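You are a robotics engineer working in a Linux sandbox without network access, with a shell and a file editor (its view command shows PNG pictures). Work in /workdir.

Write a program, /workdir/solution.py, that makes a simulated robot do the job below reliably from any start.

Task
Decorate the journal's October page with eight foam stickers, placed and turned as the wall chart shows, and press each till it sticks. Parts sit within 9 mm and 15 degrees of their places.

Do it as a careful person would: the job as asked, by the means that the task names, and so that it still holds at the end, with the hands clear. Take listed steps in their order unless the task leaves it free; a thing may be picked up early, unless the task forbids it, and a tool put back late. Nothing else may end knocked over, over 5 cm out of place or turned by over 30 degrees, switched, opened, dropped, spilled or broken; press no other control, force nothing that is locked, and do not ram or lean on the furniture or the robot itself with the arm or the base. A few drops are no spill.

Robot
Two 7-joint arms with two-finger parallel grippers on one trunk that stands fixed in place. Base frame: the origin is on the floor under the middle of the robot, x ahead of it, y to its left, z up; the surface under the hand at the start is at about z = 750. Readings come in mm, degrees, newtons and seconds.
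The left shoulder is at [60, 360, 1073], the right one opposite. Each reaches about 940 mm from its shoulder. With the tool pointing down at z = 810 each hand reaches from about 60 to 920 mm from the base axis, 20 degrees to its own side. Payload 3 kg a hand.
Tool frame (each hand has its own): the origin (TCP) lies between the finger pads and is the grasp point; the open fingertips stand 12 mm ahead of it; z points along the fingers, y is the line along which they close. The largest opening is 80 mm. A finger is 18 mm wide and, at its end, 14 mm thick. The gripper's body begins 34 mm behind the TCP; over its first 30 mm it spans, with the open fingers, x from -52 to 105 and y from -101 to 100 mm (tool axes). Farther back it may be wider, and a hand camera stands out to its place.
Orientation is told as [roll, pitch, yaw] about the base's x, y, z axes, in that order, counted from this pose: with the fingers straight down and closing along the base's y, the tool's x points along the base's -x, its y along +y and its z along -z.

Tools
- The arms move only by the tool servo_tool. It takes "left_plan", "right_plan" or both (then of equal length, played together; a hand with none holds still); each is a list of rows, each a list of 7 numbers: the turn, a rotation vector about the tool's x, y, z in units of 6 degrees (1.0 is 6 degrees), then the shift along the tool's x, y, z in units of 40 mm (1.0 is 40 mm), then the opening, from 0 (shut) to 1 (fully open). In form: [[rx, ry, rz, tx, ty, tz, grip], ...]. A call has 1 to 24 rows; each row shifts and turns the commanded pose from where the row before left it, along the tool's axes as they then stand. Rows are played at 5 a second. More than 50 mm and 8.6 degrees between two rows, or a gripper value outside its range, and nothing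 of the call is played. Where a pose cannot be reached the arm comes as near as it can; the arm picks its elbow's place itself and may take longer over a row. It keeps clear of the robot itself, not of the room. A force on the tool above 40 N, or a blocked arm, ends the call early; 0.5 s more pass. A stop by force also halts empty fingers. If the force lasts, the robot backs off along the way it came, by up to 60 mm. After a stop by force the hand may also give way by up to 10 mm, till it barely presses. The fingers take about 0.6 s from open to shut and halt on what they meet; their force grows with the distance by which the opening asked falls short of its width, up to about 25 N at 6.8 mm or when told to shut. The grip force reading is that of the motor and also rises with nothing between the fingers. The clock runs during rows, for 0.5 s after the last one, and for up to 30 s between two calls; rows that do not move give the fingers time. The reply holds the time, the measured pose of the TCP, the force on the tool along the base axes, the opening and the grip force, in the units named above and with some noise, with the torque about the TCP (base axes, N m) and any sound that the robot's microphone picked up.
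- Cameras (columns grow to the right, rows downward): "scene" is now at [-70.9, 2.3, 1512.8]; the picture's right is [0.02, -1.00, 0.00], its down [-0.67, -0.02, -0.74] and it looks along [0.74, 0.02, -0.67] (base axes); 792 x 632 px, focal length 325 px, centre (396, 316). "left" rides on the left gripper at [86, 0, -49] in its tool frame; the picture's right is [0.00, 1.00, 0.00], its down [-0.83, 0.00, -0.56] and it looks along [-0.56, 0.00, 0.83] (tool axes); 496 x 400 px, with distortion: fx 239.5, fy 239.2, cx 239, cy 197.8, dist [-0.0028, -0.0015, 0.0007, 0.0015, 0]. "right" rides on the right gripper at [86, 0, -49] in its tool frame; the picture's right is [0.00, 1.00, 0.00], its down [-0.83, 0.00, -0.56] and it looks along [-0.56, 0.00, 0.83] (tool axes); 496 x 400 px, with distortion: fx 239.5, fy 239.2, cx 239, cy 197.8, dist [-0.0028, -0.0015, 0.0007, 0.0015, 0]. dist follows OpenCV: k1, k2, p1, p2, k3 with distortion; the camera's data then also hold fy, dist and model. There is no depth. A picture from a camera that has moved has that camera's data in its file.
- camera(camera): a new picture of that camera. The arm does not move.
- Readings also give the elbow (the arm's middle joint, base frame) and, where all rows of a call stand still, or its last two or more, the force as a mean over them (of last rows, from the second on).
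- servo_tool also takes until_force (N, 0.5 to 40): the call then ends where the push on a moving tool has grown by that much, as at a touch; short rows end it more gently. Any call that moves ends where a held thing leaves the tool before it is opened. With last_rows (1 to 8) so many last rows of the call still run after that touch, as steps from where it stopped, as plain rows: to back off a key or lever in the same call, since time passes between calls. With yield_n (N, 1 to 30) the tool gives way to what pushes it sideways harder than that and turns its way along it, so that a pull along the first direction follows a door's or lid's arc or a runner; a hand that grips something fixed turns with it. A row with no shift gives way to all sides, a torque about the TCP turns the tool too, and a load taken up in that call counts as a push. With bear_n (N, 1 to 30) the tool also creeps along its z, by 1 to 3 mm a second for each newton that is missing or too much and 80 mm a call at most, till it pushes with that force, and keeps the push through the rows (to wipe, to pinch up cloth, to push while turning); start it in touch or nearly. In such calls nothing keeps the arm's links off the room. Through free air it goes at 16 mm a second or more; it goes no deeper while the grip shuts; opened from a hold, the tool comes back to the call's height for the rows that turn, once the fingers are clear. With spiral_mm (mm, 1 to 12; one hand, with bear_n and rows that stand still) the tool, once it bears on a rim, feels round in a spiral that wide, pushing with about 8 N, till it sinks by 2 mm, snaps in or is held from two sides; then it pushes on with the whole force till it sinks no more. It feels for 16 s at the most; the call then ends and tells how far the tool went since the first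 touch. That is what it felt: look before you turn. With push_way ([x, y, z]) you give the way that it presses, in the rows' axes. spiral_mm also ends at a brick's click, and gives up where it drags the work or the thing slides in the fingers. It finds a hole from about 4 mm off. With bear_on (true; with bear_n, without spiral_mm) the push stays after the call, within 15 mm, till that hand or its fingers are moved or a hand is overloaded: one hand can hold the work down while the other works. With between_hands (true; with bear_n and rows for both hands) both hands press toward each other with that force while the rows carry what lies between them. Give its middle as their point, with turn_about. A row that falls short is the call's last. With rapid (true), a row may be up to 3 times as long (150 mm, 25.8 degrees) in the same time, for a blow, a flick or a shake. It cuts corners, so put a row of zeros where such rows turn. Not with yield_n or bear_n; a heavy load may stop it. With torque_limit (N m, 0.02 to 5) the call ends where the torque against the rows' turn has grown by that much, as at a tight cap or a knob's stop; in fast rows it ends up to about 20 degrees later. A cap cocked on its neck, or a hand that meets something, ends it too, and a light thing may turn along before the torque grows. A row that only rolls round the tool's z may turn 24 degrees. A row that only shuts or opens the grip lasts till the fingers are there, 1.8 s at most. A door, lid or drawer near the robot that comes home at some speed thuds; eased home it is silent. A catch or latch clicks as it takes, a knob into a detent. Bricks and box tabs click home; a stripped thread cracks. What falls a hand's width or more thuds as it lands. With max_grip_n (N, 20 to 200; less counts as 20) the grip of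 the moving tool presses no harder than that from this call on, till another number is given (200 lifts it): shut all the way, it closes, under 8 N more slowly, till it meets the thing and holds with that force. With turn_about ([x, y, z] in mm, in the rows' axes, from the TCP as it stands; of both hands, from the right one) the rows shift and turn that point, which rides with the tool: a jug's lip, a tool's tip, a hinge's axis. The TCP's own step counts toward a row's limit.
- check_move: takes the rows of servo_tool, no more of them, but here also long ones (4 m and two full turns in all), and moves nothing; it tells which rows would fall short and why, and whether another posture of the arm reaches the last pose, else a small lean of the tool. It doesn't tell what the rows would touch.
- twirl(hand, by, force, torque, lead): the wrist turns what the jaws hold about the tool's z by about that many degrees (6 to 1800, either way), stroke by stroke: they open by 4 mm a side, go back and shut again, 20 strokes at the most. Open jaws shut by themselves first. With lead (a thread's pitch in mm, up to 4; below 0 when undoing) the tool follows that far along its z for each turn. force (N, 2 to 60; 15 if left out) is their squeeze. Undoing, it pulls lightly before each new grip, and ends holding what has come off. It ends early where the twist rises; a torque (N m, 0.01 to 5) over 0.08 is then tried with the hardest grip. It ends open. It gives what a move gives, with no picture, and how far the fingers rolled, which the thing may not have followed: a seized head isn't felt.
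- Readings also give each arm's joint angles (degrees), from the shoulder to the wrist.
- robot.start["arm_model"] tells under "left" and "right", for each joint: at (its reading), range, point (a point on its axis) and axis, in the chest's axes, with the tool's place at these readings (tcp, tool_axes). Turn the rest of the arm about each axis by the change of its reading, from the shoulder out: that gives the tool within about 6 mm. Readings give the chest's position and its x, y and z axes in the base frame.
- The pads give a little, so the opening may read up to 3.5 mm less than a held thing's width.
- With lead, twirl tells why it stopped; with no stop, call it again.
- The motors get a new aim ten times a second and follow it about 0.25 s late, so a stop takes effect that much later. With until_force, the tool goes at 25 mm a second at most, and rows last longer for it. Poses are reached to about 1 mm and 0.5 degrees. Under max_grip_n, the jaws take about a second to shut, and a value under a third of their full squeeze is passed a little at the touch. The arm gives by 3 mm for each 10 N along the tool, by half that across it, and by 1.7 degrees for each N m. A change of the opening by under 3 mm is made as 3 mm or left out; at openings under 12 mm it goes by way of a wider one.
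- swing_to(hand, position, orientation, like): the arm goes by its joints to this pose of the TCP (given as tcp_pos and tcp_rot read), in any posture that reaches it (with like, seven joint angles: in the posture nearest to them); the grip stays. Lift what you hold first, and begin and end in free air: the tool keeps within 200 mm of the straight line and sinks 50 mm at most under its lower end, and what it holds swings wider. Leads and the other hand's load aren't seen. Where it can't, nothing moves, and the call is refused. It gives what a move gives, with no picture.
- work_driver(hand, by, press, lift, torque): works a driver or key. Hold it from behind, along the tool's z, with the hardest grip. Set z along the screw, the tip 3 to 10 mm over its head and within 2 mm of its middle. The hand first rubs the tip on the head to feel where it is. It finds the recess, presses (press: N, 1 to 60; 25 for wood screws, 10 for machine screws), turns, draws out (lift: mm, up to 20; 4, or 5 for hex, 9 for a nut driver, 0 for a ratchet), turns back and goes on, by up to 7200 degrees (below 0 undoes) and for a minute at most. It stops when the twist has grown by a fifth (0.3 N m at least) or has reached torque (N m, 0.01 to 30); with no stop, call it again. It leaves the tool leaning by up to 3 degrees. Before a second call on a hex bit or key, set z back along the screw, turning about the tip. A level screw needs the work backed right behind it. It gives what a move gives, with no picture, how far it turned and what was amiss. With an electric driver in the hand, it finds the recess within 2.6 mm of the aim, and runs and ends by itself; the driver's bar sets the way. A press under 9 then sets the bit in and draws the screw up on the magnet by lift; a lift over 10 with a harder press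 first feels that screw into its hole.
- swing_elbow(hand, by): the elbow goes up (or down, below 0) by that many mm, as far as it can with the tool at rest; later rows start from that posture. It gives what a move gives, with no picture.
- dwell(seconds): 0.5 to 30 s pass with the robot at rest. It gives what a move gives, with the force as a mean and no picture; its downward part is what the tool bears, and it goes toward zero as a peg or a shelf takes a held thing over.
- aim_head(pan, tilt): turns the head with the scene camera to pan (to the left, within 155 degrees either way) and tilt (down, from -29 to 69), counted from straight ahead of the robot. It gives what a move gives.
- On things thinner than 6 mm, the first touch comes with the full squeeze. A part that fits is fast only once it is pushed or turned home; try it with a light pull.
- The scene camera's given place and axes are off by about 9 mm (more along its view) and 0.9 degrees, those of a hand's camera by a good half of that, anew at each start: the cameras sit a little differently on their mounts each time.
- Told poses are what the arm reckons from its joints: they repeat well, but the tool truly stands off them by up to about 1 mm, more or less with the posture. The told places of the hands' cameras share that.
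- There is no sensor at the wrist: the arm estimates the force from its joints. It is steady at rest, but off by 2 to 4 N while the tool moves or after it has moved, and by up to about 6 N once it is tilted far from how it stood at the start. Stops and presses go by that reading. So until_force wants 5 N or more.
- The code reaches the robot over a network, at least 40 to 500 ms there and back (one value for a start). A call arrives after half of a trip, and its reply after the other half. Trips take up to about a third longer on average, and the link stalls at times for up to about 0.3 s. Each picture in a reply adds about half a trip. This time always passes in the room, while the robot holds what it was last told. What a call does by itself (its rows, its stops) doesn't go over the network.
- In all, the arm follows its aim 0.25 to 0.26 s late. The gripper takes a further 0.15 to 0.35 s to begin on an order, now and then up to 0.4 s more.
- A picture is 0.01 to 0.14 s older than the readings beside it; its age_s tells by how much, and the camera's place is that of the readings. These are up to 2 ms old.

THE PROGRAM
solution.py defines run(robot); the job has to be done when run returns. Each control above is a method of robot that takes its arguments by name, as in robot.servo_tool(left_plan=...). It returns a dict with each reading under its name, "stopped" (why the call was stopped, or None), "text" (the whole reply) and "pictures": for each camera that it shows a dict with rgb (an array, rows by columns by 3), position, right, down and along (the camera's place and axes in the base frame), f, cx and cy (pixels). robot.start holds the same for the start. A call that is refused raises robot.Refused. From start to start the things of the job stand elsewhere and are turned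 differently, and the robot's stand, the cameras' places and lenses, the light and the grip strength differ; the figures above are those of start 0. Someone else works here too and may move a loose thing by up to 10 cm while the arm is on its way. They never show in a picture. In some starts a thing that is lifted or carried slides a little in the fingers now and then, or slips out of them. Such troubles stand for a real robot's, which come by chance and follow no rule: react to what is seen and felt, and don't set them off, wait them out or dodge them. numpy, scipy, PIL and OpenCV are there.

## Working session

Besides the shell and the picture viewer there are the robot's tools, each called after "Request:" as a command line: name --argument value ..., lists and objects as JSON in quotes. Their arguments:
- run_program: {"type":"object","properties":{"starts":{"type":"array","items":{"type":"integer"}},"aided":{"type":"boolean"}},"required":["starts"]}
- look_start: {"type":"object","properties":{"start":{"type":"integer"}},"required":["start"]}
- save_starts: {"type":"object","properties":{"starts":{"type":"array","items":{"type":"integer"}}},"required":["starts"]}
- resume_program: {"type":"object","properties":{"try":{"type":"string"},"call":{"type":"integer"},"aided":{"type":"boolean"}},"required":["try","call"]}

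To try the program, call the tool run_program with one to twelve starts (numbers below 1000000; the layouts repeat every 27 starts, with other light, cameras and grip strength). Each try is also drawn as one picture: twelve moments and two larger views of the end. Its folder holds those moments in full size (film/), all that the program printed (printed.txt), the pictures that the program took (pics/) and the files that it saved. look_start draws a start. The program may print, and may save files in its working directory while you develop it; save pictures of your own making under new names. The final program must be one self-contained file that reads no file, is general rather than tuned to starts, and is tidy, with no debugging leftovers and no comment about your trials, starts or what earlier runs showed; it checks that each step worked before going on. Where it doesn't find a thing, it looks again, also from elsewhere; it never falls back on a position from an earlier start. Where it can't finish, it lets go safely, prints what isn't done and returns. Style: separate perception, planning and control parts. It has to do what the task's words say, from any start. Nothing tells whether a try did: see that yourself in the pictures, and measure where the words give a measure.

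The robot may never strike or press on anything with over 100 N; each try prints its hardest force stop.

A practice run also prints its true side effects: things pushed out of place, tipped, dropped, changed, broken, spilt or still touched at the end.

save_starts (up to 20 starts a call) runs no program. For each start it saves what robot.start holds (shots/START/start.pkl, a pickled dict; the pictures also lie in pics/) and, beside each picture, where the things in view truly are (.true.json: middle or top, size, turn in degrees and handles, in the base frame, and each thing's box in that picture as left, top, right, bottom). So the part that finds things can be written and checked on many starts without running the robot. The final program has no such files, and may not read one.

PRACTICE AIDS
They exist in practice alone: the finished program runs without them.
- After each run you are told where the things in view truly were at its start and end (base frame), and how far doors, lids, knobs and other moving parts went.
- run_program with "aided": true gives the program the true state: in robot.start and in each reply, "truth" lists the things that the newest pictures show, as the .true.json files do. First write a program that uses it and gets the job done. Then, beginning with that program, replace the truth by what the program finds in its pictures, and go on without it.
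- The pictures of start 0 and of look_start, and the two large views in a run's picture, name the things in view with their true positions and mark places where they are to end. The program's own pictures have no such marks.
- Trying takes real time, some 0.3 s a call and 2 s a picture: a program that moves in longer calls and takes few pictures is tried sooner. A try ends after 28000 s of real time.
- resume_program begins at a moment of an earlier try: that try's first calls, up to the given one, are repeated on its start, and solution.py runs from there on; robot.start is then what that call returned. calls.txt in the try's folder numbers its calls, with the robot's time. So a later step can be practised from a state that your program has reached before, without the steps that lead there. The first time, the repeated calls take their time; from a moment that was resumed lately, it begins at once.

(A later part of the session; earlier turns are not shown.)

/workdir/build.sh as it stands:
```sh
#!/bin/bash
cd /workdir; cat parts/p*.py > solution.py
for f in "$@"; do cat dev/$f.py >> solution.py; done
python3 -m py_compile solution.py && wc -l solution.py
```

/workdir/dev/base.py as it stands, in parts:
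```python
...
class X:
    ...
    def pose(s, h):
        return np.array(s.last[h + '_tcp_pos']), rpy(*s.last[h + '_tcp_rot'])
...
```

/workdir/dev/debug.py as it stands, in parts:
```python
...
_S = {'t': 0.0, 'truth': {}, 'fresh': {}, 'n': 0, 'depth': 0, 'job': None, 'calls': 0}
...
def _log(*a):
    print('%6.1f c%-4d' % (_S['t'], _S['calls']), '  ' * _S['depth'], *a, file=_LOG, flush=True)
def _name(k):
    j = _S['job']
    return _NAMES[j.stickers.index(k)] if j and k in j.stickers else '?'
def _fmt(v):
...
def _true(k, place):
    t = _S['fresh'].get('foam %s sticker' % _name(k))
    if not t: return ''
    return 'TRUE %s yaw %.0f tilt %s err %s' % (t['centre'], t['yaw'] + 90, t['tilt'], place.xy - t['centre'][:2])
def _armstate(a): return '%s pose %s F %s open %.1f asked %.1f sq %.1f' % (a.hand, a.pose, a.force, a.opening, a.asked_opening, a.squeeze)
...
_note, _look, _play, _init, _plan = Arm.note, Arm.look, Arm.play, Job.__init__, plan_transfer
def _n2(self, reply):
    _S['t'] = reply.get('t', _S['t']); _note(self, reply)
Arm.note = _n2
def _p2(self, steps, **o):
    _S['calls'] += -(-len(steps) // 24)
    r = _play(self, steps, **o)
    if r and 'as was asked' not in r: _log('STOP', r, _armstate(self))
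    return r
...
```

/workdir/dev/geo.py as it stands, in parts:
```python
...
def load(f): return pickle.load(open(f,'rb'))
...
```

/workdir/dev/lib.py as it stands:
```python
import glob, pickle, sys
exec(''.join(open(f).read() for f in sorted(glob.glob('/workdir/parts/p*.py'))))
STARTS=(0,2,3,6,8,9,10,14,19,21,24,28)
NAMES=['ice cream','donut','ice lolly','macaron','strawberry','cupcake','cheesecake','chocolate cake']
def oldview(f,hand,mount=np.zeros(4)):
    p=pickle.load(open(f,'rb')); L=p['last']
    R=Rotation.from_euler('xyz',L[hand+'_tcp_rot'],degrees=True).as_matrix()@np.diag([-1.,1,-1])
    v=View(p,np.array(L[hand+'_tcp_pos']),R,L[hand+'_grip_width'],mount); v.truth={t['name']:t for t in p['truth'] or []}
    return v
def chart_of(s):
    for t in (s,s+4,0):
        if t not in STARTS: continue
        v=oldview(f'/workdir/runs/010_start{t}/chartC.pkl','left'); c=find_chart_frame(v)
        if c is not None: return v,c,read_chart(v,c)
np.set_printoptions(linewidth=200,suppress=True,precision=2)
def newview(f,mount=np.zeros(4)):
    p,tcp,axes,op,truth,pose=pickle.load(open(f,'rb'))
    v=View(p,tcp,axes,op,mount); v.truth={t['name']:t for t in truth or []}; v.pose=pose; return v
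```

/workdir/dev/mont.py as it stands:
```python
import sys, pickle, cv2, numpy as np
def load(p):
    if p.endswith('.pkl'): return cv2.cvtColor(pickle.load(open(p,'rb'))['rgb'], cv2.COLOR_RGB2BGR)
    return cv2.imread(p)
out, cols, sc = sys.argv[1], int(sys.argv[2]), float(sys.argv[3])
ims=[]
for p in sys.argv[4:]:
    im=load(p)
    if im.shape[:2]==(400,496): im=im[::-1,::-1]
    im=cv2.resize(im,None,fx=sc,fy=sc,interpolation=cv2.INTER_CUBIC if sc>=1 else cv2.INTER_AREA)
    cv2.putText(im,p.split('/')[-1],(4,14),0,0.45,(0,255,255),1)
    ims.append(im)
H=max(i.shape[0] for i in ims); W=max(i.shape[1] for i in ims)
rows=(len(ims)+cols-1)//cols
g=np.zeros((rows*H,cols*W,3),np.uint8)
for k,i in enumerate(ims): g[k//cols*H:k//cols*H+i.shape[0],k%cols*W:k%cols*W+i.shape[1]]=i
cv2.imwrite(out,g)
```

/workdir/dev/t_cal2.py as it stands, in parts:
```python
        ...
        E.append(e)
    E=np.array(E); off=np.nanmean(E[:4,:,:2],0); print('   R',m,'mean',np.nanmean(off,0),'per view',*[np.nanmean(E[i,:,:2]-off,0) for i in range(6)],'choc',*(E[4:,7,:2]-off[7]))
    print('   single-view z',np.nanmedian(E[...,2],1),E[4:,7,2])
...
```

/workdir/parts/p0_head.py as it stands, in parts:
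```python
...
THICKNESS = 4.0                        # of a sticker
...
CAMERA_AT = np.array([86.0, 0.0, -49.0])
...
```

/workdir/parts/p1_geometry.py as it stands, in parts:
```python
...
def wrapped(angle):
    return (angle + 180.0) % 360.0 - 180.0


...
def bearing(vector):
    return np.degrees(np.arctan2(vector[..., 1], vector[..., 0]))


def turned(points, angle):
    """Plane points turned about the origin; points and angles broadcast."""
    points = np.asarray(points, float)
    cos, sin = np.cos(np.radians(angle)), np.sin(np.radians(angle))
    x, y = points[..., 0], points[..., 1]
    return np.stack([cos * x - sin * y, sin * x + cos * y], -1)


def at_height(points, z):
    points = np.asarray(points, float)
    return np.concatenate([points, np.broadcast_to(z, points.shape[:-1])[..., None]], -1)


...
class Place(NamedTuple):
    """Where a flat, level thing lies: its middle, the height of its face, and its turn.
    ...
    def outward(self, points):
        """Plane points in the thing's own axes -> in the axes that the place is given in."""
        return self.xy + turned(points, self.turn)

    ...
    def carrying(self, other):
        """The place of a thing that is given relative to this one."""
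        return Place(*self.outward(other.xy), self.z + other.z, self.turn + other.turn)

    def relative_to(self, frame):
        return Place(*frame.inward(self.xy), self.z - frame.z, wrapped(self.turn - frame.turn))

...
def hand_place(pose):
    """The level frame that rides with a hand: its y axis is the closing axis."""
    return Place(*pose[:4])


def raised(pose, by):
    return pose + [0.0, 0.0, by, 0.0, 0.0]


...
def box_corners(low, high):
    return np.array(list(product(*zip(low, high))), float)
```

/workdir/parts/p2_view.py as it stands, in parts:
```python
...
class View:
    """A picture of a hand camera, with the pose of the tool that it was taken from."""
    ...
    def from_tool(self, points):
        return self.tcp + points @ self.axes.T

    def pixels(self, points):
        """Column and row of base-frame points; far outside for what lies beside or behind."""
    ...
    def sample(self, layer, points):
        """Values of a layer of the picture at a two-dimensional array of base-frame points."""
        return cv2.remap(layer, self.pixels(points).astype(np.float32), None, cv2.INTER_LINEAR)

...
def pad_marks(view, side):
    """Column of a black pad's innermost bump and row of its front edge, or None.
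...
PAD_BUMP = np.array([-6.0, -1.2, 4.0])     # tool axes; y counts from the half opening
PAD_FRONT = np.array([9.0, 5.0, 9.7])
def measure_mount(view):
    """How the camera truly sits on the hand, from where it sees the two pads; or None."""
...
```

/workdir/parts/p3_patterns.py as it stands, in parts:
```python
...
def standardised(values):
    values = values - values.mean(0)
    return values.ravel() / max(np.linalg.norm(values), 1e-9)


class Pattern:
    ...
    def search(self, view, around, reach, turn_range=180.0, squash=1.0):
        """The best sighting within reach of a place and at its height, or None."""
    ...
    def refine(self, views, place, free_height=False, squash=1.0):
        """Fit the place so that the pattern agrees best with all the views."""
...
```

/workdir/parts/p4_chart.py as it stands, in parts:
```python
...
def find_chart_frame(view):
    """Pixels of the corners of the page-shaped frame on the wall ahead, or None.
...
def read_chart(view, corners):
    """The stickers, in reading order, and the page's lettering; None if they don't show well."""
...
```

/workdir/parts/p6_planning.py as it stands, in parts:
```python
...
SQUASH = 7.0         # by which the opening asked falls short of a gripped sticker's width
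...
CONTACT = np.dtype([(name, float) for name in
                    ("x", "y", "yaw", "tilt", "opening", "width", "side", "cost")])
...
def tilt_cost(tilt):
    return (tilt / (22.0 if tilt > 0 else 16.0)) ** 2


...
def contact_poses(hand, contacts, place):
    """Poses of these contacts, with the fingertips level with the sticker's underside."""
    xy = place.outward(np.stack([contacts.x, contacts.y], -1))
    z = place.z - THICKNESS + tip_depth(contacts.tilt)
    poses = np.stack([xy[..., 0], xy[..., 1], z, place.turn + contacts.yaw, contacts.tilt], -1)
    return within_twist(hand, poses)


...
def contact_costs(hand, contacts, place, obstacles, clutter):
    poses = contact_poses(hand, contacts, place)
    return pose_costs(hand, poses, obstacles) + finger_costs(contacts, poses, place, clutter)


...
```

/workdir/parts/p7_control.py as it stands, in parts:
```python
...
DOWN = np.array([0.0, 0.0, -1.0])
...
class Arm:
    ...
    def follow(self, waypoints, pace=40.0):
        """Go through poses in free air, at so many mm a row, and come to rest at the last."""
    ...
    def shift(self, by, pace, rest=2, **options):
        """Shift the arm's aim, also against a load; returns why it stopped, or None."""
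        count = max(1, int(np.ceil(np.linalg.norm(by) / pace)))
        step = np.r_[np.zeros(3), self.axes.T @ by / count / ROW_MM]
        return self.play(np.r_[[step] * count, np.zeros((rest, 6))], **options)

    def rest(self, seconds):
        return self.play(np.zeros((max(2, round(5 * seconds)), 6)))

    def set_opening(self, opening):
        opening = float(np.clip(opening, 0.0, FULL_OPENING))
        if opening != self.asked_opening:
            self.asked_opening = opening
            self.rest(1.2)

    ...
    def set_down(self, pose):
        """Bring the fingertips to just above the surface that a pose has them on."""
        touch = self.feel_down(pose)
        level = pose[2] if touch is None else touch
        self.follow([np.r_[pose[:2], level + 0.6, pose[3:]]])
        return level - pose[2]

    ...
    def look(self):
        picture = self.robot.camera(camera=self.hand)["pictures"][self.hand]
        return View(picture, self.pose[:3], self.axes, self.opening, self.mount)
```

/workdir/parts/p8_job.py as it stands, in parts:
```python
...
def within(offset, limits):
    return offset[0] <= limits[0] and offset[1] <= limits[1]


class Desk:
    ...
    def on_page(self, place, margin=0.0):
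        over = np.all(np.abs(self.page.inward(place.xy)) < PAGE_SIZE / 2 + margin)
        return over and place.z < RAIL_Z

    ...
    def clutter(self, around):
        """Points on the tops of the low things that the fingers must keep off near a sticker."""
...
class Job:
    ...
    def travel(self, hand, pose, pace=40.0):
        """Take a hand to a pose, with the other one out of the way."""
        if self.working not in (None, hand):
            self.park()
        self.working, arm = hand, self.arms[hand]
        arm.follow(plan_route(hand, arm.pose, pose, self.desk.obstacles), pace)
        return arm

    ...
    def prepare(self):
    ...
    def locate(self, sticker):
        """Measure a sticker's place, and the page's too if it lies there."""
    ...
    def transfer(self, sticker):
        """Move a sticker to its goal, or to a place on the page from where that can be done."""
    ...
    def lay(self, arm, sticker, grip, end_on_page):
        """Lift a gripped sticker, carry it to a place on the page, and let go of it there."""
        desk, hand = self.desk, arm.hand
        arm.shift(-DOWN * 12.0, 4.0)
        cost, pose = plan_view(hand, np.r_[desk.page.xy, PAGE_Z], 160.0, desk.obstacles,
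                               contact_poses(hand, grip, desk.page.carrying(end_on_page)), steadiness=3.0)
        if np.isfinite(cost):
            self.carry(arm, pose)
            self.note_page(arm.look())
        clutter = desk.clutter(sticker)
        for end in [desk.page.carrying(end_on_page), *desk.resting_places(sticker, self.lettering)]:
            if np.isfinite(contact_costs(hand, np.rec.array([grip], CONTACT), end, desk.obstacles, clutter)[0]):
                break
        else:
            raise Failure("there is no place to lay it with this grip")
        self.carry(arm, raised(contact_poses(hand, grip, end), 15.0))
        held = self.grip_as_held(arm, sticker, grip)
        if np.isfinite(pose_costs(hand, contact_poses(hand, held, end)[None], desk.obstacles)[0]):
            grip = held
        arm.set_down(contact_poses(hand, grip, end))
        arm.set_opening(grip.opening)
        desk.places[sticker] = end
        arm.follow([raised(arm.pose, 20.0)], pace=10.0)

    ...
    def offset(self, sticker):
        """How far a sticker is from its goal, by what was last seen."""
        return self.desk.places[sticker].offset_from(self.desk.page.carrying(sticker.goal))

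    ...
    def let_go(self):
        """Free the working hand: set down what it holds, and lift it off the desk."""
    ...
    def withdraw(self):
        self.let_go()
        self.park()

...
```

```bash
cd /workdir; python3 dev/t_cal3.py; python3 dev/mont.py view/m.png 3 1.0 runs/012_start0/pics/{009_left,043_right,066_right,071_right,148_left,162_left}.png
```

```text
0 chart [1061.58  264.48 1003.52] [280.75 186.09 280.24 188.74] x of corners [1063.19 1061.39 1059.16 1062.58]
   rms 0.13 mount [ 0.36  2.64  1.76  0.4   0.4  -0.69] pads [ 3.68  0.45 -0.3  -0.03] page [603.94 230.43  -0.69] scale [-0.78 -0.16] px [ 5.5   1.65 -0.88  3.79]
2 chart [1064.07  165.88 1004.36] [281.93 187.83 281.81 189.74] x of corners [1066.06 1061.88 1064.52 1063.83]
   rms 0.08 mount [ 2.36  8.18 -0.3   0.28  0.43  0.2 ] pads [ 4.94  5.77 -0.92  0.77] page [603.58 131.12  -0.52] scale [-0.25  0.26] px [4.36 3.24 1.34 4.88]
3 chart [1061.3   162.02 1008.45] [280.94 186.72 278.98 188.89] x of corners [1063.85 1059.65 1058.43 1063.29]
   rms 0.24 mount [-4.83  2.63 12.36 -0.03 -0.33 -0.2 ] pads [0.25 3.45 9.12 0.23] page [606.04 129.35  -0.71] scale [-0.51 -0.  ] px [ 5.86 -1.29 -8.47  1.32]
19 chart [1064.2   212.5  1009.26] [281.82 189.24 279.86 188.  ] x of corners [1064.5  1065.9  1062.93 1063.47]
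   rms 0.12 mount [-1.1  -2.15  3.81 -0.24 -0.32  0.2 ] pads [ 2.79 -2.41  1.96  0.3 ] page [605.26 180.28  -0.09] scale [-0.57  0.05] px [ 5.98  0.69 -2.34  1.56]
21 chart [1064.86  313.76 1011.51] [280.45 189.58 280.44 187.28] x of corners [1065.16 1064.05 1065.91 1064.33]
   rms 0.12 mount [-3.92 -1.41  3.45 -0.63  0.01  0.35] pads [ 1.32 -1.88  1.42  0.58] page [605.88 279.89  -0.5 ] scale [-0.43  0.03] px [ 6.1   1.11 -5.19  1.93]
```

View /workdir/view/m.png

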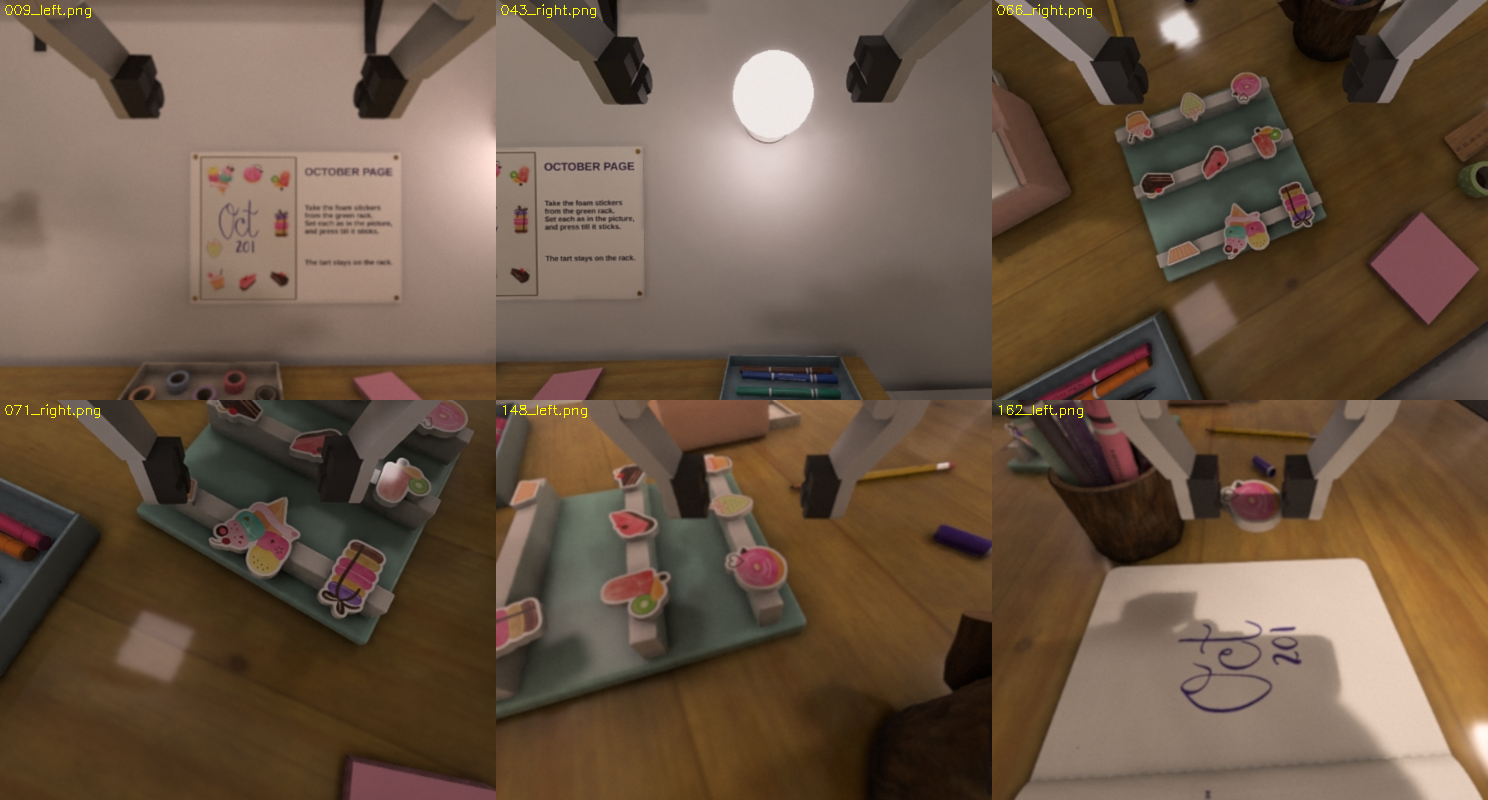

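```bash
cd /workdir; cat > dev/t_cal4.py <<'E'
exec(open('/workdir/dev/lib.py').read())
import os
DT=[-10,0,20,0,0,-20,0,20]
def full(v,m):
    w=View.__new__(View); w.__dict__.update({k:v.__dict__[k] for k in('lens','distortion','tcp','axes','opening')})
    w.eye=np.asarray(v.picture['position'])+v.axes@m[:3]
    w.camera_axes=Rotation.from_rotvec(m[3:6],degrees=True).as_matrix()@np.array([v.picture[k] for k in('right','down','along')]); return w
SS=(0,2,3,19,21)
if not os.path.exists('view/cal4.pkl'):
  data={}
  for s in SS:
    d=f'runs/011_start{s}/'
    mL=measure_mount(newview(d+'wallL.pkl')); mR=measure_mount(newview(d+'wallR.pkl'))
    v=newview(d+'chart.pkl',mL); st,page=read_chart(v,find_chart_frame(v)); page.least_score=0
    Q=np.array([(30,35),(30,-10),(-30,-5),(-10,40.)]); obsL=[]; obsR=[]
    for i in range(6):
        v=newview(d+f'calL{i}.pkl',mL); r=page.search(v,Place(620,230,757.2,0),150,20); r=page.refine([v],r.place,True)
        pts=page.points[::2]; vals=page.values[::2]
        W=lambda a,p: at_height(r.place.outward(p+a[:2]+p@a[2:].reshape(2,2)/40),r.place.z)
        ok=v.sample(v.free,W(np.zeros(6),pts)[None])[0]>.99; ink=cv2.GaussianBlur(v.ink,(0,0),1)
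        f=lambda a: standardised(ndimage.map_coordinates(ink,v.pixels(W(a,pts[ok])).T[::-1],order=1))-standardised(vals[ok])
        a=least_squares(f,np.zeros(6),x_scale=1).x
        obsL+=[(f'calL{i}',q,p) for q,p in zip(Q,v.pixels(W(a,Q)))]
    T={}
    for n in [f'calR{i}' for i in range(6)]+['scanR0']: T.update(newview(d+n+'.pkl').truth)
    for n in [f'calR{i}' for i in range(6)]+['scanR0']:
        v=newview(d+n+'.pkl',mR)
        for j,(k,nm) in enumerate(zip(st,NAMES)):
            t=T['foam %s sticker'%nm]; r=k.pattern.search(v,Place(*t['centre'][:2],782,t['yaw']+90+DT[j]),10,20)
            if r and r.score>0.8: obsR.append((n,j,v.pixels(np.array(r.place[:3]))))
    off=[ (lambda o:(o.min(0)+o.max(0))/2)(turned(k.outline,dt)) for k,dt in zip(st,DT)]
    size=[np.ptp(turned(k.outline,dt),axis=0) for k,dt in zip(st,DT)]
    data[s]=dict(obsL=obsL,obsR=obsR,T=[T['foam %s sticker'%nm] for nm in NAMES],off=off,size=size,pageY=r.place.y)
  pickle.dump(data,open('view/cal4.pkl','wb'))
data=pickle.load(open('view/cal4.pkl','rb'))
print('bbox middle from centroid',np.mean([data[s]['off'] for s in SS],0).T,'size',np.mean([data[s]['size'] for s in SS],0).T)
for s in SS:
    D=data[s]; d=f'runs/011_start{s}/'; dy={0:0,2:-100,3:-100,19:-50,21:50}[s]
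    V={n:newview(d+n+'.pkl') for n in [f'cal{h}{i}' for h in 'LR' for i in range(6)]+['scanR0','wallL','wallR']}
    def resL(x):
        P=Place(x[6],x[7],757.2,x[8])
        return np.concatenate([full(V[n],x[:6]).pixels(np.r_[P.outward(q*x[9:11]),757.2])-p for n,q,p in D['obsL']]+[x[3:6]*0.1])
    def resR(x):
        return np.concatenate([full(V[n],x[:6]).pixels(np.r_[x[6+2*j:8+2*j],782])-p for n,j,p in D['obsR']]+[x[3:6]*0.1])
    for h,res,x0 in (('L',resL,np.r_[np.zeros(6),605,230+dy,0,1,1]),('R',resR,np.r_[np.zeros(6),np.ravel([t['centre'][:2] for t in D['T']])])):
        sol=least_squares(res,x0); x=sol.x; wall=V['wall'+h]; w=full(wall,x[:6]); err=[]
        cov=np.sqrt(np.diag(np.linalg.pinv(sol.jac.T@sol.jac)))[:6]*sol.fun.std()
        for side in(-1,1):
            pts=(np.array([PAD_BUMP,PAD_FRONT])+[0,wall.opening/2,0])*[1,side,1]
            err+=list(np.array(pad_marks(wall,side))-np.diag(w.pixels(wall.from_tool(pts))))
        print(s,h,'rms %.2f'%sol.fun.std(),'mount',x[:6],'+-',cov,'pads',measure_mount(wall),'px sep %.1f row %.1f'%(err[0]-err[2],(err[1]+err[3])/2))
        if h=='R': print('    vs truth',np.mean([x[6+2*j:8+2*j]+turned(D['off'][j],t['yaw']+90)-t['centre'][:2] for j,t in enumerate(D['T'])],0))
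E
python3 dev/t_cal4.py
```

```text
bbox middle from centroid [[-2.9   0.88  0.65  1.44 -0.09  0.46 -0.53 -0.03]
 [-1.92 -0.25  1.83 -0.02  0.11 -1.33 -0.63  1.25]] size [[47.49 31.   32.91 43.3  31.5  30.5  27.5  24.9 ]
 [42.91 32.   30.1  23.7  25.6  26.41 27.5  31.22]]
0 L rms 0.13 mount [ 0.36  2.64  1.76  0.4   0.4  -0.69] +- [0.44 1.04 0.3  0.09 0.26 0.36] pads [ 3.68  0.45 -0.3  -0.03] px sep 6.4 row 2.7
0 R rms 0.22 mount [ 3.17 -0.47  4.82 -0.3   0.15 -0.61] +- [0.12 0.09 0.08 0.02 0.02 0.05] pads [ 4.34 -0.42  4.44 -0.5 ] px sep 2.6 row -0.5
    vs truth [-0.27 -0.21]
2 L rms 0.08 mount [ 2.36  8.18 -0.3   0.28  0.43  0.2 ] +- [0.31 0.71 0.21 0.06 0.17 0.24] pads [ 4.94  5.77 -0.92  0.77] px sep 3.0 row 4.1
2 R rms 0.30 mount [-2.46 -2.43  0.36  0.75 -0.39  0.09] +- [0.14 0.12 0.1  0.03 0.04 0.06] pads [-4.26 -0.41  0.01 -0.19] px sep -2.8 row -0.5
    vs truth [0.57 0.08]
3 L rms 0.24 mount [-4.83  2.63 12.36 -0.03 -0.33 -0.2 ] +- [0.7  1.74 0.49 0.15 0.45 0.64] pads [0.25 3.45 9.12 0.23] px sep 14.3 row 0.0
3 R rms 0.20 mount [-0.88  2.01 -5.53 -0.47 -0.07  0.42] +- [0.1  0.08 0.08 0.02 0.02 0.04] pads [-0.52  1.07 -4.6   0.56] px sep -0.4 row 0.3
    vs truth [0.02 0.53]
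19 L rms 0.12 mount [-1.1  -2.15  3.81 -0.24 -0.32  0.2 ] +- [0.39 0.97 0.29 0.09 0.25 0.35] pads [ 2.79 -2.41  1.96  0.3 ] px sep 8.3 row 1.1
19 R rms 0.17 mount [ 4.26  0.8  -2.54  0.07 -0.26 -0.32] +- [0.08 0.08 0.06 0.02 0.02 0.04] pads [ 3.03  2.49 -2.22 -0.3 ] px sep -1.9 row -0.9
    vs truth [-0.04 -0.4 ]
21 L rms 0.12 mount [-3.92 -1.41  3.45 -0.63  0.01  0.35] +- [0.37 0.89 0.27 0.09 0.23 0.33] pads [ 1.32 -1.88  1.42  0.58] px sep 11.3 row 1.5
21 R rms 0.33 mount [-2.51  0.82  0.1  -0.59 -0.13 -0.46] +- [0.15 0.13 0.11 0.03 0.04 0.07] pads [-0.81  1.43 -0.29 -0.44] px sep 3.6 row -0.7
    vs truth [ 0.41 -0.21]
```

```bash
cd /workdir; cat > dev/t_cal5.py <<'E'
src=open('/workdir/dev/t_cal4.py').read(); exec(src[:src.index("print('bbox")])
for s in SS:
    D=data[s]; d=f'runs/011_start{s}/'; dy={0:0,2:-100,3:-100,19:-50,21:50}[s]
    V={n:newview(d+n+'.pkl') for n in [f'calL{i}' for i in range(6)]+['wallL']}
    wall=V['wallL']; marks={side:np.array(pad_marks(wall,side)) for side in(-1,1)}
    def pads(x):
        w=full(wall,x[:6])
        return np.concatenate([marks[side]-np.diag(w.pixels(wall.from_tool((np.array([PAD_BUMP,PAD_FRONT])+[0,wall.opening/2,0])*[1,side,1]))) for side in(-1,1)])
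    def resL(x):
        P=Place(x[6],x[7],x[11],x[8])
        return np.concatenate([full(V[n],x[:6]).pixels(np.r_[P.outward(q*x[9:11]),P.z])-p for n,q,p in D['obsL']]+[x[3:6]*0.1,pads(x)])
    sol=least_squares(resL,np.r_[np.zeros(6),605,230+dy,0,1,1,757]); x=sol.x
    print(s,'rms %.2f'%sol.fun.std(),'mount',x[:6],'page',x[6:9],'z',x[11],'scale',x[9:11],'pads',pads(x), 'opening',wall.opening)
    print('    per view',sol.fun[:48].reshape(6,4,2).mean(1).T)
print([V[f'calL{i}'].pose for i in range(6)])
E
python3 dev/t_cal5.py; cat runs/012_start0/pics/162_left.json; grep -c . runs/012_start0/calls.txt
```

```text
0 rms 0.34 mount [ 3.88 -0.62  1.7   1.05 -0.41  0.46] page [604.12 230.02   0.63] z 757.8835319880875 scale [1. 1.] pads [ 1.06  0.92 -0.2  -0.48] opening 80.0
    per view [[-0.11  0.15 -0.38 -0.15  0.1   0.53]
 [-0.12 -0.2   0.03  0.32 -0.    0.12]]
2 rms 0.31 mount [ 5.19  4.58  0.64  0.84 -0.43  1.32] page [603.76 130.85   0.78] z 757.2098492692242 scale [1. 1.] pads [ 0.89  1.09 -0.06 -0.48] opening 80.0
    per view [[-0.18 -0.   -0.24 -0.02  0.1   0.49]
 [-0.03 -0.31 -0.15  0.12  0.29  0.24]]
3 rms 0.36 mount [ 0.27  2.   10.55  0.81 -0.59  0.69] page [606.02 128.92   0.15] z 759.1416904745695 scale [1.01 1.02] pads [ 0.71  0.75 -0.46 -0.23] opening 80.1
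    per view [[-0.14 -0.07  0.04 -0.17  0.03  0.26]
 [-0.06 -0.19  0.04  0.16  0.23  0.04]]
19 rms 0.37 mount [ 2.27 -4.59  2.92  0.34 -0.92  1.03] page [605.31 179.83   0.86] z 758.3723379112472 scale [1.01 1.01] pads [ 1.21  1.05 -0.22 -0.56] opening 80.0
    per view [[-0.25 -0.11 -0.2  -0.15  0.26  0.6 ]
 [-0.28 -0.09 -0.1   0.35  0.13  0.15]]
21 rms 0.41 mount [ 0.64 -2.89  2.06  0.14 -0.4   1.11] page [605.84 279.35   0.32] z 758.556046885573 scale [1.01 1.01] pads [ 1.25  1.13 -0.35 -0.56] opening 80.1
    per view [[-0.34  0.06 -0.25 -0.09  0.12  0.59]
 [-0.3  -0.11  0.01  0.37  0.1   0.13]]
[array([660.6, 294.3, 965.4,  -0.3,  26.1]), array([590.8, 256.4, 968.4,  69.8,  -0.1]), array([527.9 , 295.1 , 958.3 ,  -0.15, -10.  ]), array([604.6 , 298.7 , 972.1 , -90.12,   9.8 ]), array([ 571.5,  288.6,  969.5, -170.3,   19.9]), array([570.4, 340.2, 799.7,   0.1,   0.1])]
{"position": [601.9, 298.2, 903.0], "right": [0.9987, -0.0498, 0.0001], "down": [-0.0413, -0.8265, 0.5615], "along": [-0.0278, -0.5608, -0.8274], "f": 239.5, "cx": 239.0, "cy": 197.8, "fy": 239.2, "dist": [-0.0028, -0.0015, 0.0007, 0.0015, 0], "model": "radial", "age_s": 0.115}135
```

```bash
cd /workdir; cat >> dev/lib.py <<'E'
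import json
def picview(f,opening=80.,mount=np.zeros(4)):
    p=json.load(open(f[:-4]+'.json')); p['rgb']=cv2.imread(f)[...,::-1]
    C=np.array([p['right'],p['down'],p['along']]); s,c=np.sin(np.radians(34.2)),np.cos(np.radians(34.2))
    axes=C.T@np.array([[0,1,0],[-c,0,-s],[-s,0,c]])
    v=View(p,np.array(p['position'])-axes@CAMERA_AT,axes,opening,mount)
    v.pose=np.r_[v.tcp,bearing(axes[:2,1])-90,np.degrees(np.arcsin(axes[2,0]))]; return v
E
python3 - <<'E'
exec(open('/workdir/dev/lib.py').read())
d='runs/012_start0/pics/'
m=measure_mount(picview(d+'009_left.png')); print(m)
v=picview(d+'016_left.png',80,m); st,lett=read_chart(v,find_chart_frame(v))
v=picview(d+'162_left.png',24.9,m); print(v.pose)
k=st[1]; k.pattern.least_score=0
r=k.pattern.search(v,Place(*v.pose[:2],v.pose[2]-12.4+4,v.pose[3]-252),10,36,0.78); print(r, r.place.relative_to(hand_place(v.pose)))
ims=[]
for f,op,mm in (('162_left',24.9,m),('148_left',38,m),('009_left',80,m)):
    v=picview(d+f+'.png',op,mm); im=cv2.resize(v.rgb.astype(np.uint8),None,fx=4,fy=4,interpolation=cv2.INTER_CUBIC); im=cv2.convertScaleAbs(im,alpha=1.8)
    for side in(-1,1):
        c=box_corners((-9,op/2,-10),(9,op/2+14,12))*[1,side,1]; p=(v.pixels(v.from_tool(c))+.5)*4
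        for i in range(8):
            for j in range(i):
                if np.sum(c[i]!=c[j])==1: cv2.line(im,tuple(map(int,p[i])),tuple(map(int,p[j])),(0,255,0),1)
    ims.append(im[1000:1500,400:1560])
cv2.imwrite('view/m.png',np.vstack(ims)[...,::-1])
E
```

```text
[ 3.    1.12 -0.81 -0.01]Traceback (most recent call last):
  File "<stdin>", line 4, in <module>
TypeError: cannot unpack non-iterable NoneType object
```

View /workdir/view/m.png

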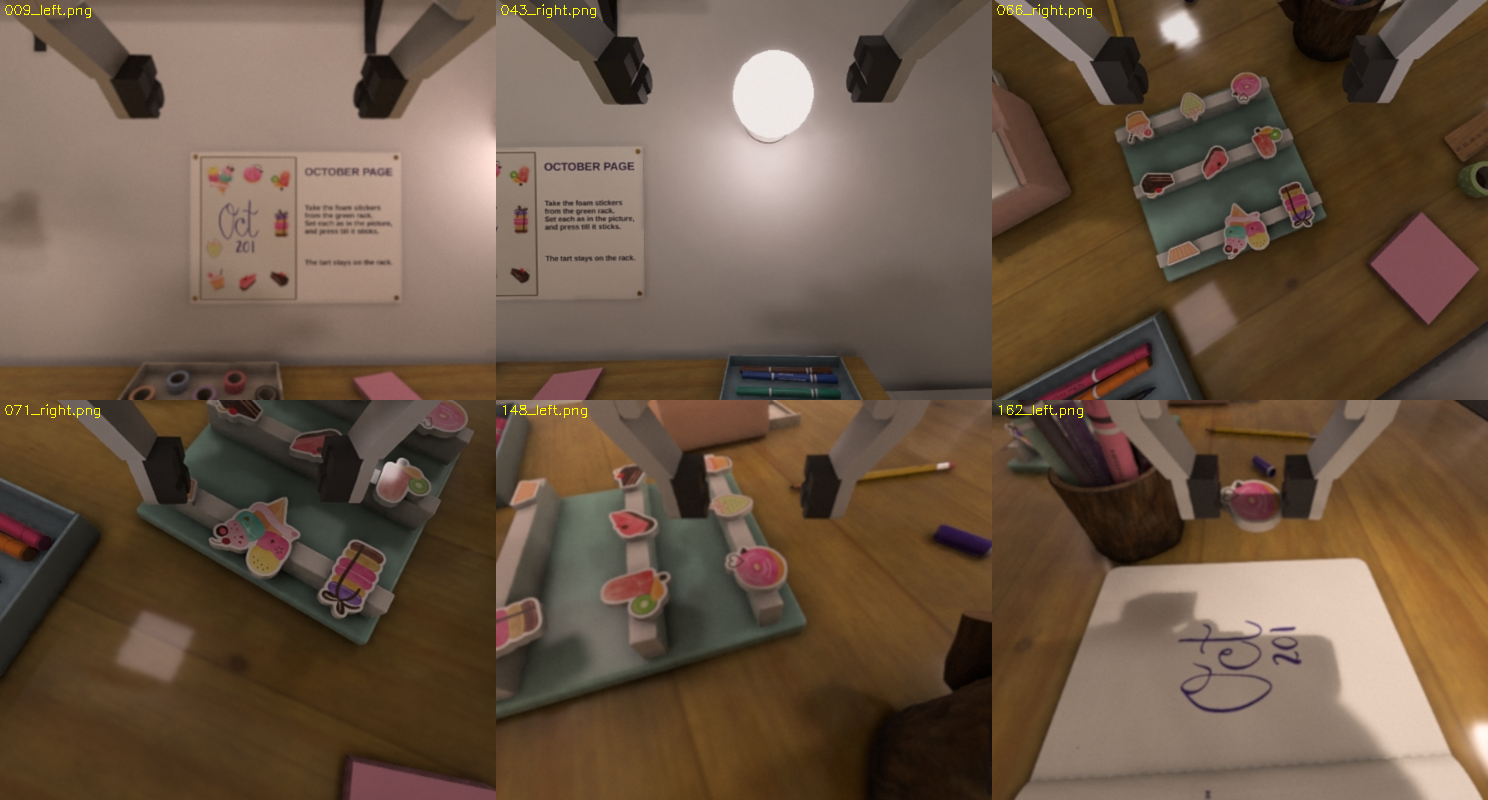

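```bash
cd /workdir; cat > dev/t_pads.py <<'E'
exec(open('/workdir/dev/lib.py').read())
d='runs/012_start0/pics/'
m=measure_mount(picview(d+'009_left.png')); print(m)
v=newview('runs/011_start0/chart.pkl'); st,lett=read_chart(v,find_chart_frame(v))
for f in ('016','019'):
    v=picview(d+f+'_left.png',80,m); c=find_chart_frame(v); print(f,v.pose,c is not None and bool(read_chart(v,c)))
v=picview(d+'162_left.png',24.9,m); print(v.pose)
k=st[1]; k.pattern.least_score=0
r=k.pattern.search(v,Place(*v.pose[:2],v.pose[2]-12.4+4,v.pose[3]-252),10,36,0.78); print(r, r.place.relative_to(hand_place(v.pose)))
ims=[]
for f,op,mm in (('162_left',24.9,m),('148_left',38,m),('009_left',80,m)):
    v=picview(d+f+'.png',op,mm); im=cv2.resize(v.rgb.astype(np.uint8),None,fx=4,fy=4,interpolation=cv2.INTER_CUBIC); im=cv2.convertScaleAbs(im,alpha=1.8)
    for side in(-1,1):
        c=box_corners((-9,op/2,-10),(9,op/2+14,12))*[1,side,1]; p=(v.pixels(v.from_tool(c))+.5)*4
        for i in range(8):
            for j in range(i):
                if np.sum(c[i]!=c[j])==1: cv2.line(im,tuple(map(int,p[i])),tuple(map(int,p[j])),(0,255,0),1)
    ims.append(im[1020:1440,300:1600])
cv2.imwrite('view/m.png',np.vstack(ims)[...,::-1])
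E
python3 dev/t_pads.py
```

```text
[ 3.    1.12 -0.81 -0.01]
016 [ 749.75  252.78 1112.63   -0.1   -56.21] False
019 [ 876.27  265.99 1108.69   -0.14  -56.19] True
[597.63 212.34 853.95 -92.85   0.04]
Sighting(place=Place(x=np.float64(595.9743875331612), y=np.float64(211.1080317756681), z=np.float64(845.5461862762286), turn=np.float64(15.917596164558063)), score=0.729651927947998) Place(x=np.float64(1.3122182005081229), y=np.float64(-1.591620485906533), z=np.float64(-8.399999999999977), turn=np.float64(108.77227565410891))
```

View /workdir/view/m.png

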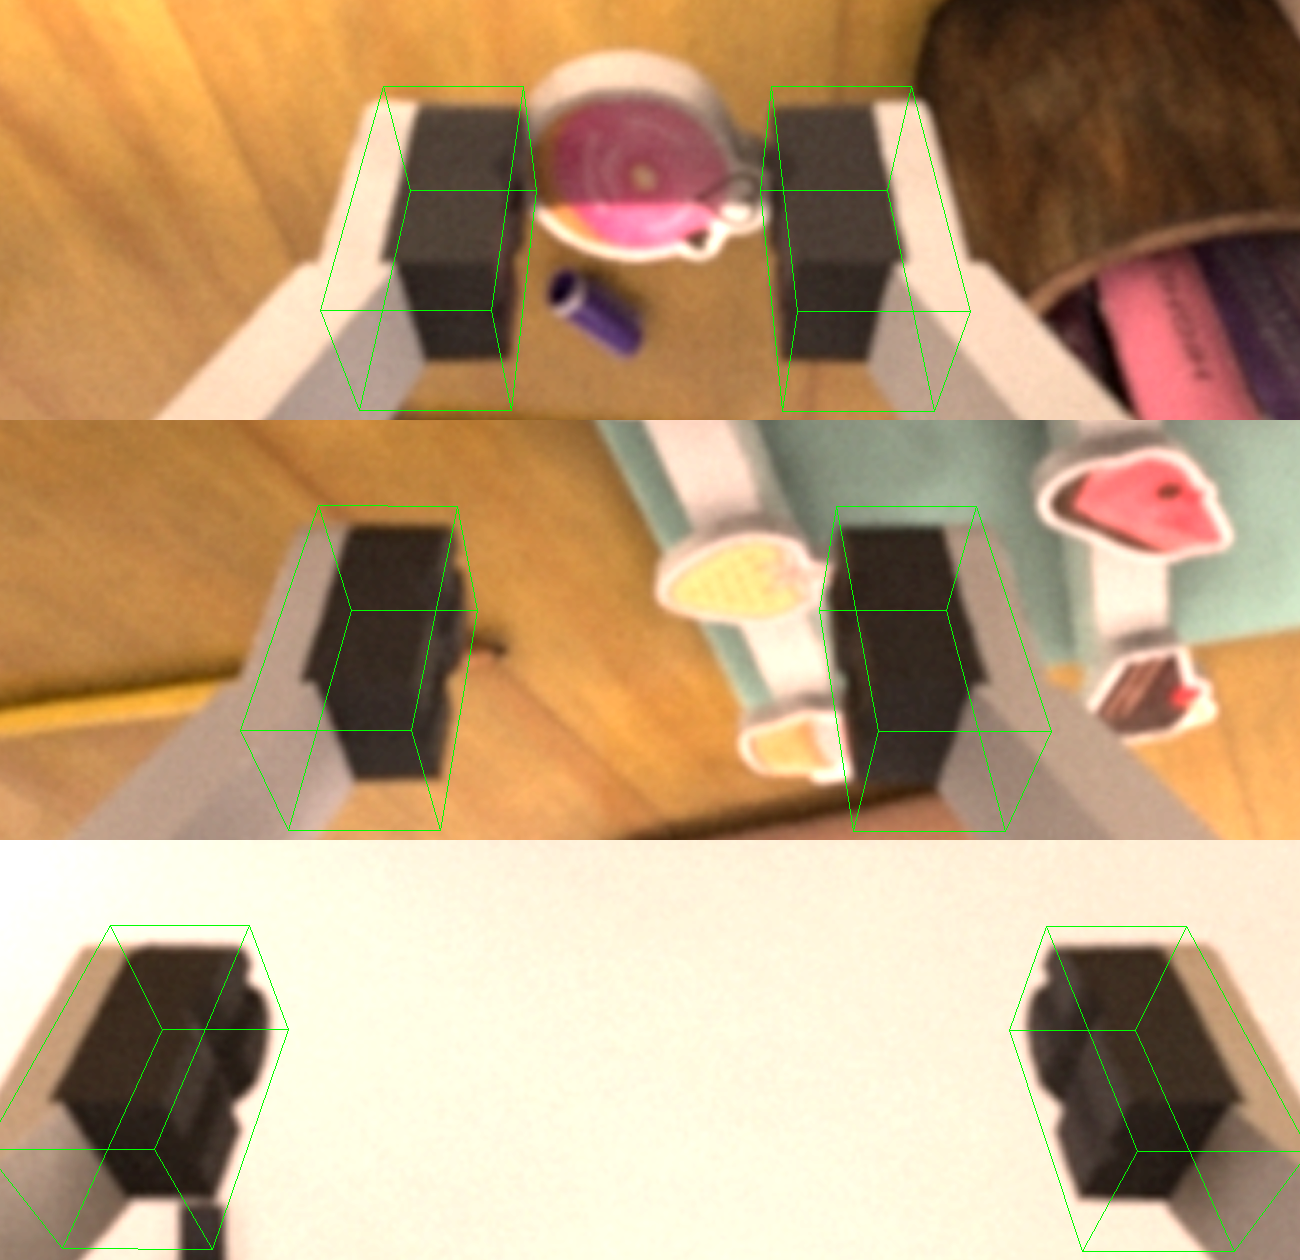

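```bash
cd /workdir; python3 - <<'E'
f='parts/p8_job.py'; s=open(f).read()
s=s.replace("np.rec.array([grip], CONTACT)","np.rec.array([tuple(grip)], CONTACT)")
open(f,'w').write(s)
f='dev/debug.py'; s=open(f).read()
s=s.replace('''    return 'TRUE %s yaw %.0f tilt %s err %s' % (t['centre'], t['yaw'] + 90, t['tilt'], place.xy - t['centre'][:2])''',
'''    p = _tplace(k, t); a = _S['job'].arms[_S['job'].working]
    return 'TRUE %s tilt %s err(hand axes) %s %.0f' % (_fmt(p), t['tilt'], turned(place.xy - p.xy, -a.pose[3]), wrapped(place.turn - p.turn))
_DT = [-10, 0, 20, 0, 0, -20, 0, 20]
def _tplace(k, t):
    dt = _DT[_S['job'].stickers.index(k)]; o = turned(k.outline, dt)
    return Place(*(t['centre'][:2] - turned((o.min(0) + o.max(0)) / 2, t['yaw'] + 90)), t['centre'][2] + 2, wrapped(t['yaw'] + 90 + dt))''')
s=s.replace("_S['t'] = reply.get('t', _S['t']); _note(self, reply)","_S['t'] = reply.get('t', _S['t']); _S['truth'].update({t['name']: t for t in reply.get('truth') or []}); _note(self, reply)")
s=s.replace("_log('STOP', r, _armstate(self))","_log('STOP', r[:70], _armstate(self))")
open(f,'w').write(s)
E
cat > dev/e8.py <<'E'

def run(robot):
    job = Job(robot); job.prepare(); desk = job.desk
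    rng = np.random.default_rng(1); out = open('grips.txt', 'w')
    def true(k):
        t = _S['truth']['foam %s sticker' % _name(k)]; return _tplace(k, t), t['tilt']
    for j, trials in ((0, 22), (3, 14), (2, 16)):
        k = job.stickers[j]; G = job.grips[k]; goal = k.goal
        k.goal = Place(-45, -5, THICKNESS, 0.0)
        try:
            job.locate(k); job.transfer(k); job.locate(k)
        except Failure:
            job.let_go(); continue
        base = np.array([c - tilt_cost(t) for c, t in zip(G.cost, G.tilt)])
        arm = job.travel('left', np.array([*desk.places[k].xy - [0, -20], 850, -30, 0.]))
        for n in range(trials):
            job.travel('left', np.array([*desk.places[k].xy, 850, arm.pose[3], 0.])).look(); arm.rest(0.4)
            p, _ = true(k); p = p._replace(z=761.0); desk.places[k] = p
            if not desk.on_page(p, -5): break
            tilt = [0, 20, -20, 25, -25, 14][n % 6]
            if n == 1 and j == 0: ok = (G.tilt == 20) & (np.abs(wrapped(2 * (G.yaw - 222))) < 1)
            else: ok = (G.tilt == tilt) & (base < 2.0)
            ok &= contact_costs('left', G, p, desk.obstacles, desk.clutter(k)) < 3
            if not ok.any(): continue
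            i = rng.choice(np.nonzero(ok)[0]); g = G[i]; pose = contact_poses('left', g, p)
            try:
                job.travel('left', raised(pose, 25)); arm.set_opening(g.opening); dz = arm.set_down(pose)
                arm.asked_opening = g.width - SQUASH; stop = arm.rest(1.2)
                if stop: arm.rest(1.0)
                q, qt = true(k); r = q.relative_to(hand_place(arm.pose)); r0 = p.relative_to(hand_place(arm.pose))
                line = '%s %s base %.1f dz %.1f | open %.1f sq %.1f %s moved %s turn %.0f tilt %s' % (_name(k), _fmt(g), base[i], dz, arm.opening, arm.squeeze, 'STOP' if stop else '', r.xy - r0.xy, wrapped(r.turn - r0.turn), qt)
                stop = arm.shift(-DOWN * 12, 4.0); stop = arm.rest(1.0) or stop
                q, qt = true(k); r = q.relative_to(hand_place(arm.pose))
                line += ' | lifted z %.0f sq %.1f %s moved %s turn %.0f tilt %s' % (q.z - p.z, arm.squeeze, 'STOP' if stop else '', r.xy - r0.xy, wrapped(r.turn - r0.turn), qt)
                home = pose.copy()
                if arm.holding: home[:2] += desk.page.carrying(k.goal).xy - p.xy
                    
                if arm.holding: arm.set_down(home)
                arm.set_opening(g.opening); arm.follow([raised(arm.pose, 25)], 10)
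                q, qt = true(k); desk.places[k] = q._replace(z=761.0)
                line += ' | laid %s %.0f' % (q.xy - desk.page.carrying(k.goal).xy, wrapped(q.turn - p.turn))
            except Failure as f:
                line = '%s %s FAIL %s' % (_name(k), _fmt(g), f); job.let_go()
            print(line, file=out, flush=True)
        k.goal = goal
        try:
            job.locate(k); job.transfer(k); job.locate(k)
            if j == 2 and not within(job.offset(k), (6, 10)): job.transfer(k); job.locate(k)
        except Failure:
            job.let_go()
    job.withdraw()
E
./build.sh debug e8
```

```text
1680 solution.py
```

Request:
run_program --starts '[5]' --aided true

```text
start 5: the program ran to its end; ended at 789 s after 438 calls; force stops 0; side effects: none; picture: runs/013_start5/film.png
truly, at the start (base frame, mm): foam ice cream sticker middle [818.0, -172.0, 780.0], turned -90.0 degrees; foam donut sticker middle [690.0, -116.0, 780.0], turned -90.0 degrees; foam ice lolly sticker middle [750.0, -116.0, 780.0], turned -90.0 degrees; foam macaron sticker middle [818.0, -116.0, 780.0], turned -90.0 degrees; foam cupcake sticker middle [690.0, -228.0, 780.0], turned -90.0 degrees; foam cheesecake sticker middle [750.0, -172.0, 780.0], turned -90.0 degrees; foam chocolate cake sticker middle [750.0, -228.0, 780.0], turned -90.0 degrees; foam strawberry sticker middle [690.0, -172.0, 780.0], turned -90.0 degrees; magenta gel pen cap middle [658.0, 3.0, 885.0], turned 67.0 degrees; grey fineliner cap middle [704.0, 47.0, 879.0], turned 170.0 degrees; pink highlighter cap middle [675.0, 35.0, 866.0], turned 77.0 degrees; black fineliner cap middle [669.0, -21.0, 879.0], turned 64.0 degrees; mint highlighter cap middle [728.0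, 25.0, 866.0], turned 119.0 degrees; blue fineliner cap middle [693.0, -32.0, 879.0], turned 82.0 degrees; thermal printer design dial middle [629.0, -352.0, 807.0], turned to -0.0 degrees (shut -45.0, open 45.0); pencil middle [560.0, -200.0, 754.0], turned -12.0 degrees
truly, at the end (base frame, mm): foam ice cream sticker middle [819.0, -173.0, 780.0], turned -90.0 degrees; foam donut sticker middle [690.0, -116.0, 780.0], turned -90.0 degrees; foam ice lolly sticker middle [544.0, -85.0, 752.0], turned -106.0 degrees; foam macaron sticker middle [556.0, 125.0, 759.0], turned 118.0 degrees; foam cupcake sticker middle [689.0, -228.0, 780.0], turned -90.0 degrees; foam cheesecake sticker middle [750.0, -173.0, 780.0], turned -90.0 degrees; foam chocolate cake sticker middle [749.0, -229.0, 780.0], turned -90.0 degrees; foam strawberry sticker middle [690.0, -172.0, 780.0], turned -90.0 degrees; washi tape roll middle [535.0, 518.0, 757.0], turned -20.0 degrees; cupcake sticker middle [558.0, 448.0, 762.0], turned -94.0 degrees; cheesecake sticker middle [557.0, 418.0, 762.0], turned -94.0 degrees; gold tassel middle [503.0, 395.0, 751.0], turned -70.0 degrees; thermal printer power switch middle [625.0, -399.0, 805.0], slid to 0.0 (shut 0.0, open 10.0); macaron sticker middle [563.0, 379.0, 761.0], turned -91.0 degrees; sticker book cover middle [570.0, 395.0, 757.0], turned to -0.0 degrees (shut 0.0, open 175.0); print key middle [627.0, -380.0, 802.0], slid to -0.0 (shut 0.0, open 2.0)
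truly, parts that move: thermal printer design dial turns from -45 (shut) to 45 (open) degrees: -0 at the start, -0 to -0 on the way, -0 at the end; print key slides from 0 (shut) to 2 (open) mm: -0 at the start, -0 to -0 on the way, -0 at the end; thermal printer power switch slides from 0 (shut) to 10 (open) mm: 0 at the start, 0 to 0 on the way, 0 at the end; sticker pack end flap turns from 0 (shut) to 178 (open) degrees: -0 at the start, -0 to -0 on the way, -0 at the end; sticker sheet fold turns from 0 (shut) to 70 (open) degrees: -0 at the start, -0 to -0 on the way, -0 at the end; tracker page fold turns from 0 (shut) to 60 (open) degrees: -0.6 at the start, -0.6 to 0.2 on the way, 0.2 at the end; tracker page fold turns from 0 (shut) to 60 (open) degrees: -0.6 at the start, -0.7 to -0.6 on the way, -0.6 at the end; tracker page fold turns from 0 (shut) to 60 (open) degrees: 0 at the start, 0 to 0.2 on the way, 0.2 at the end
```

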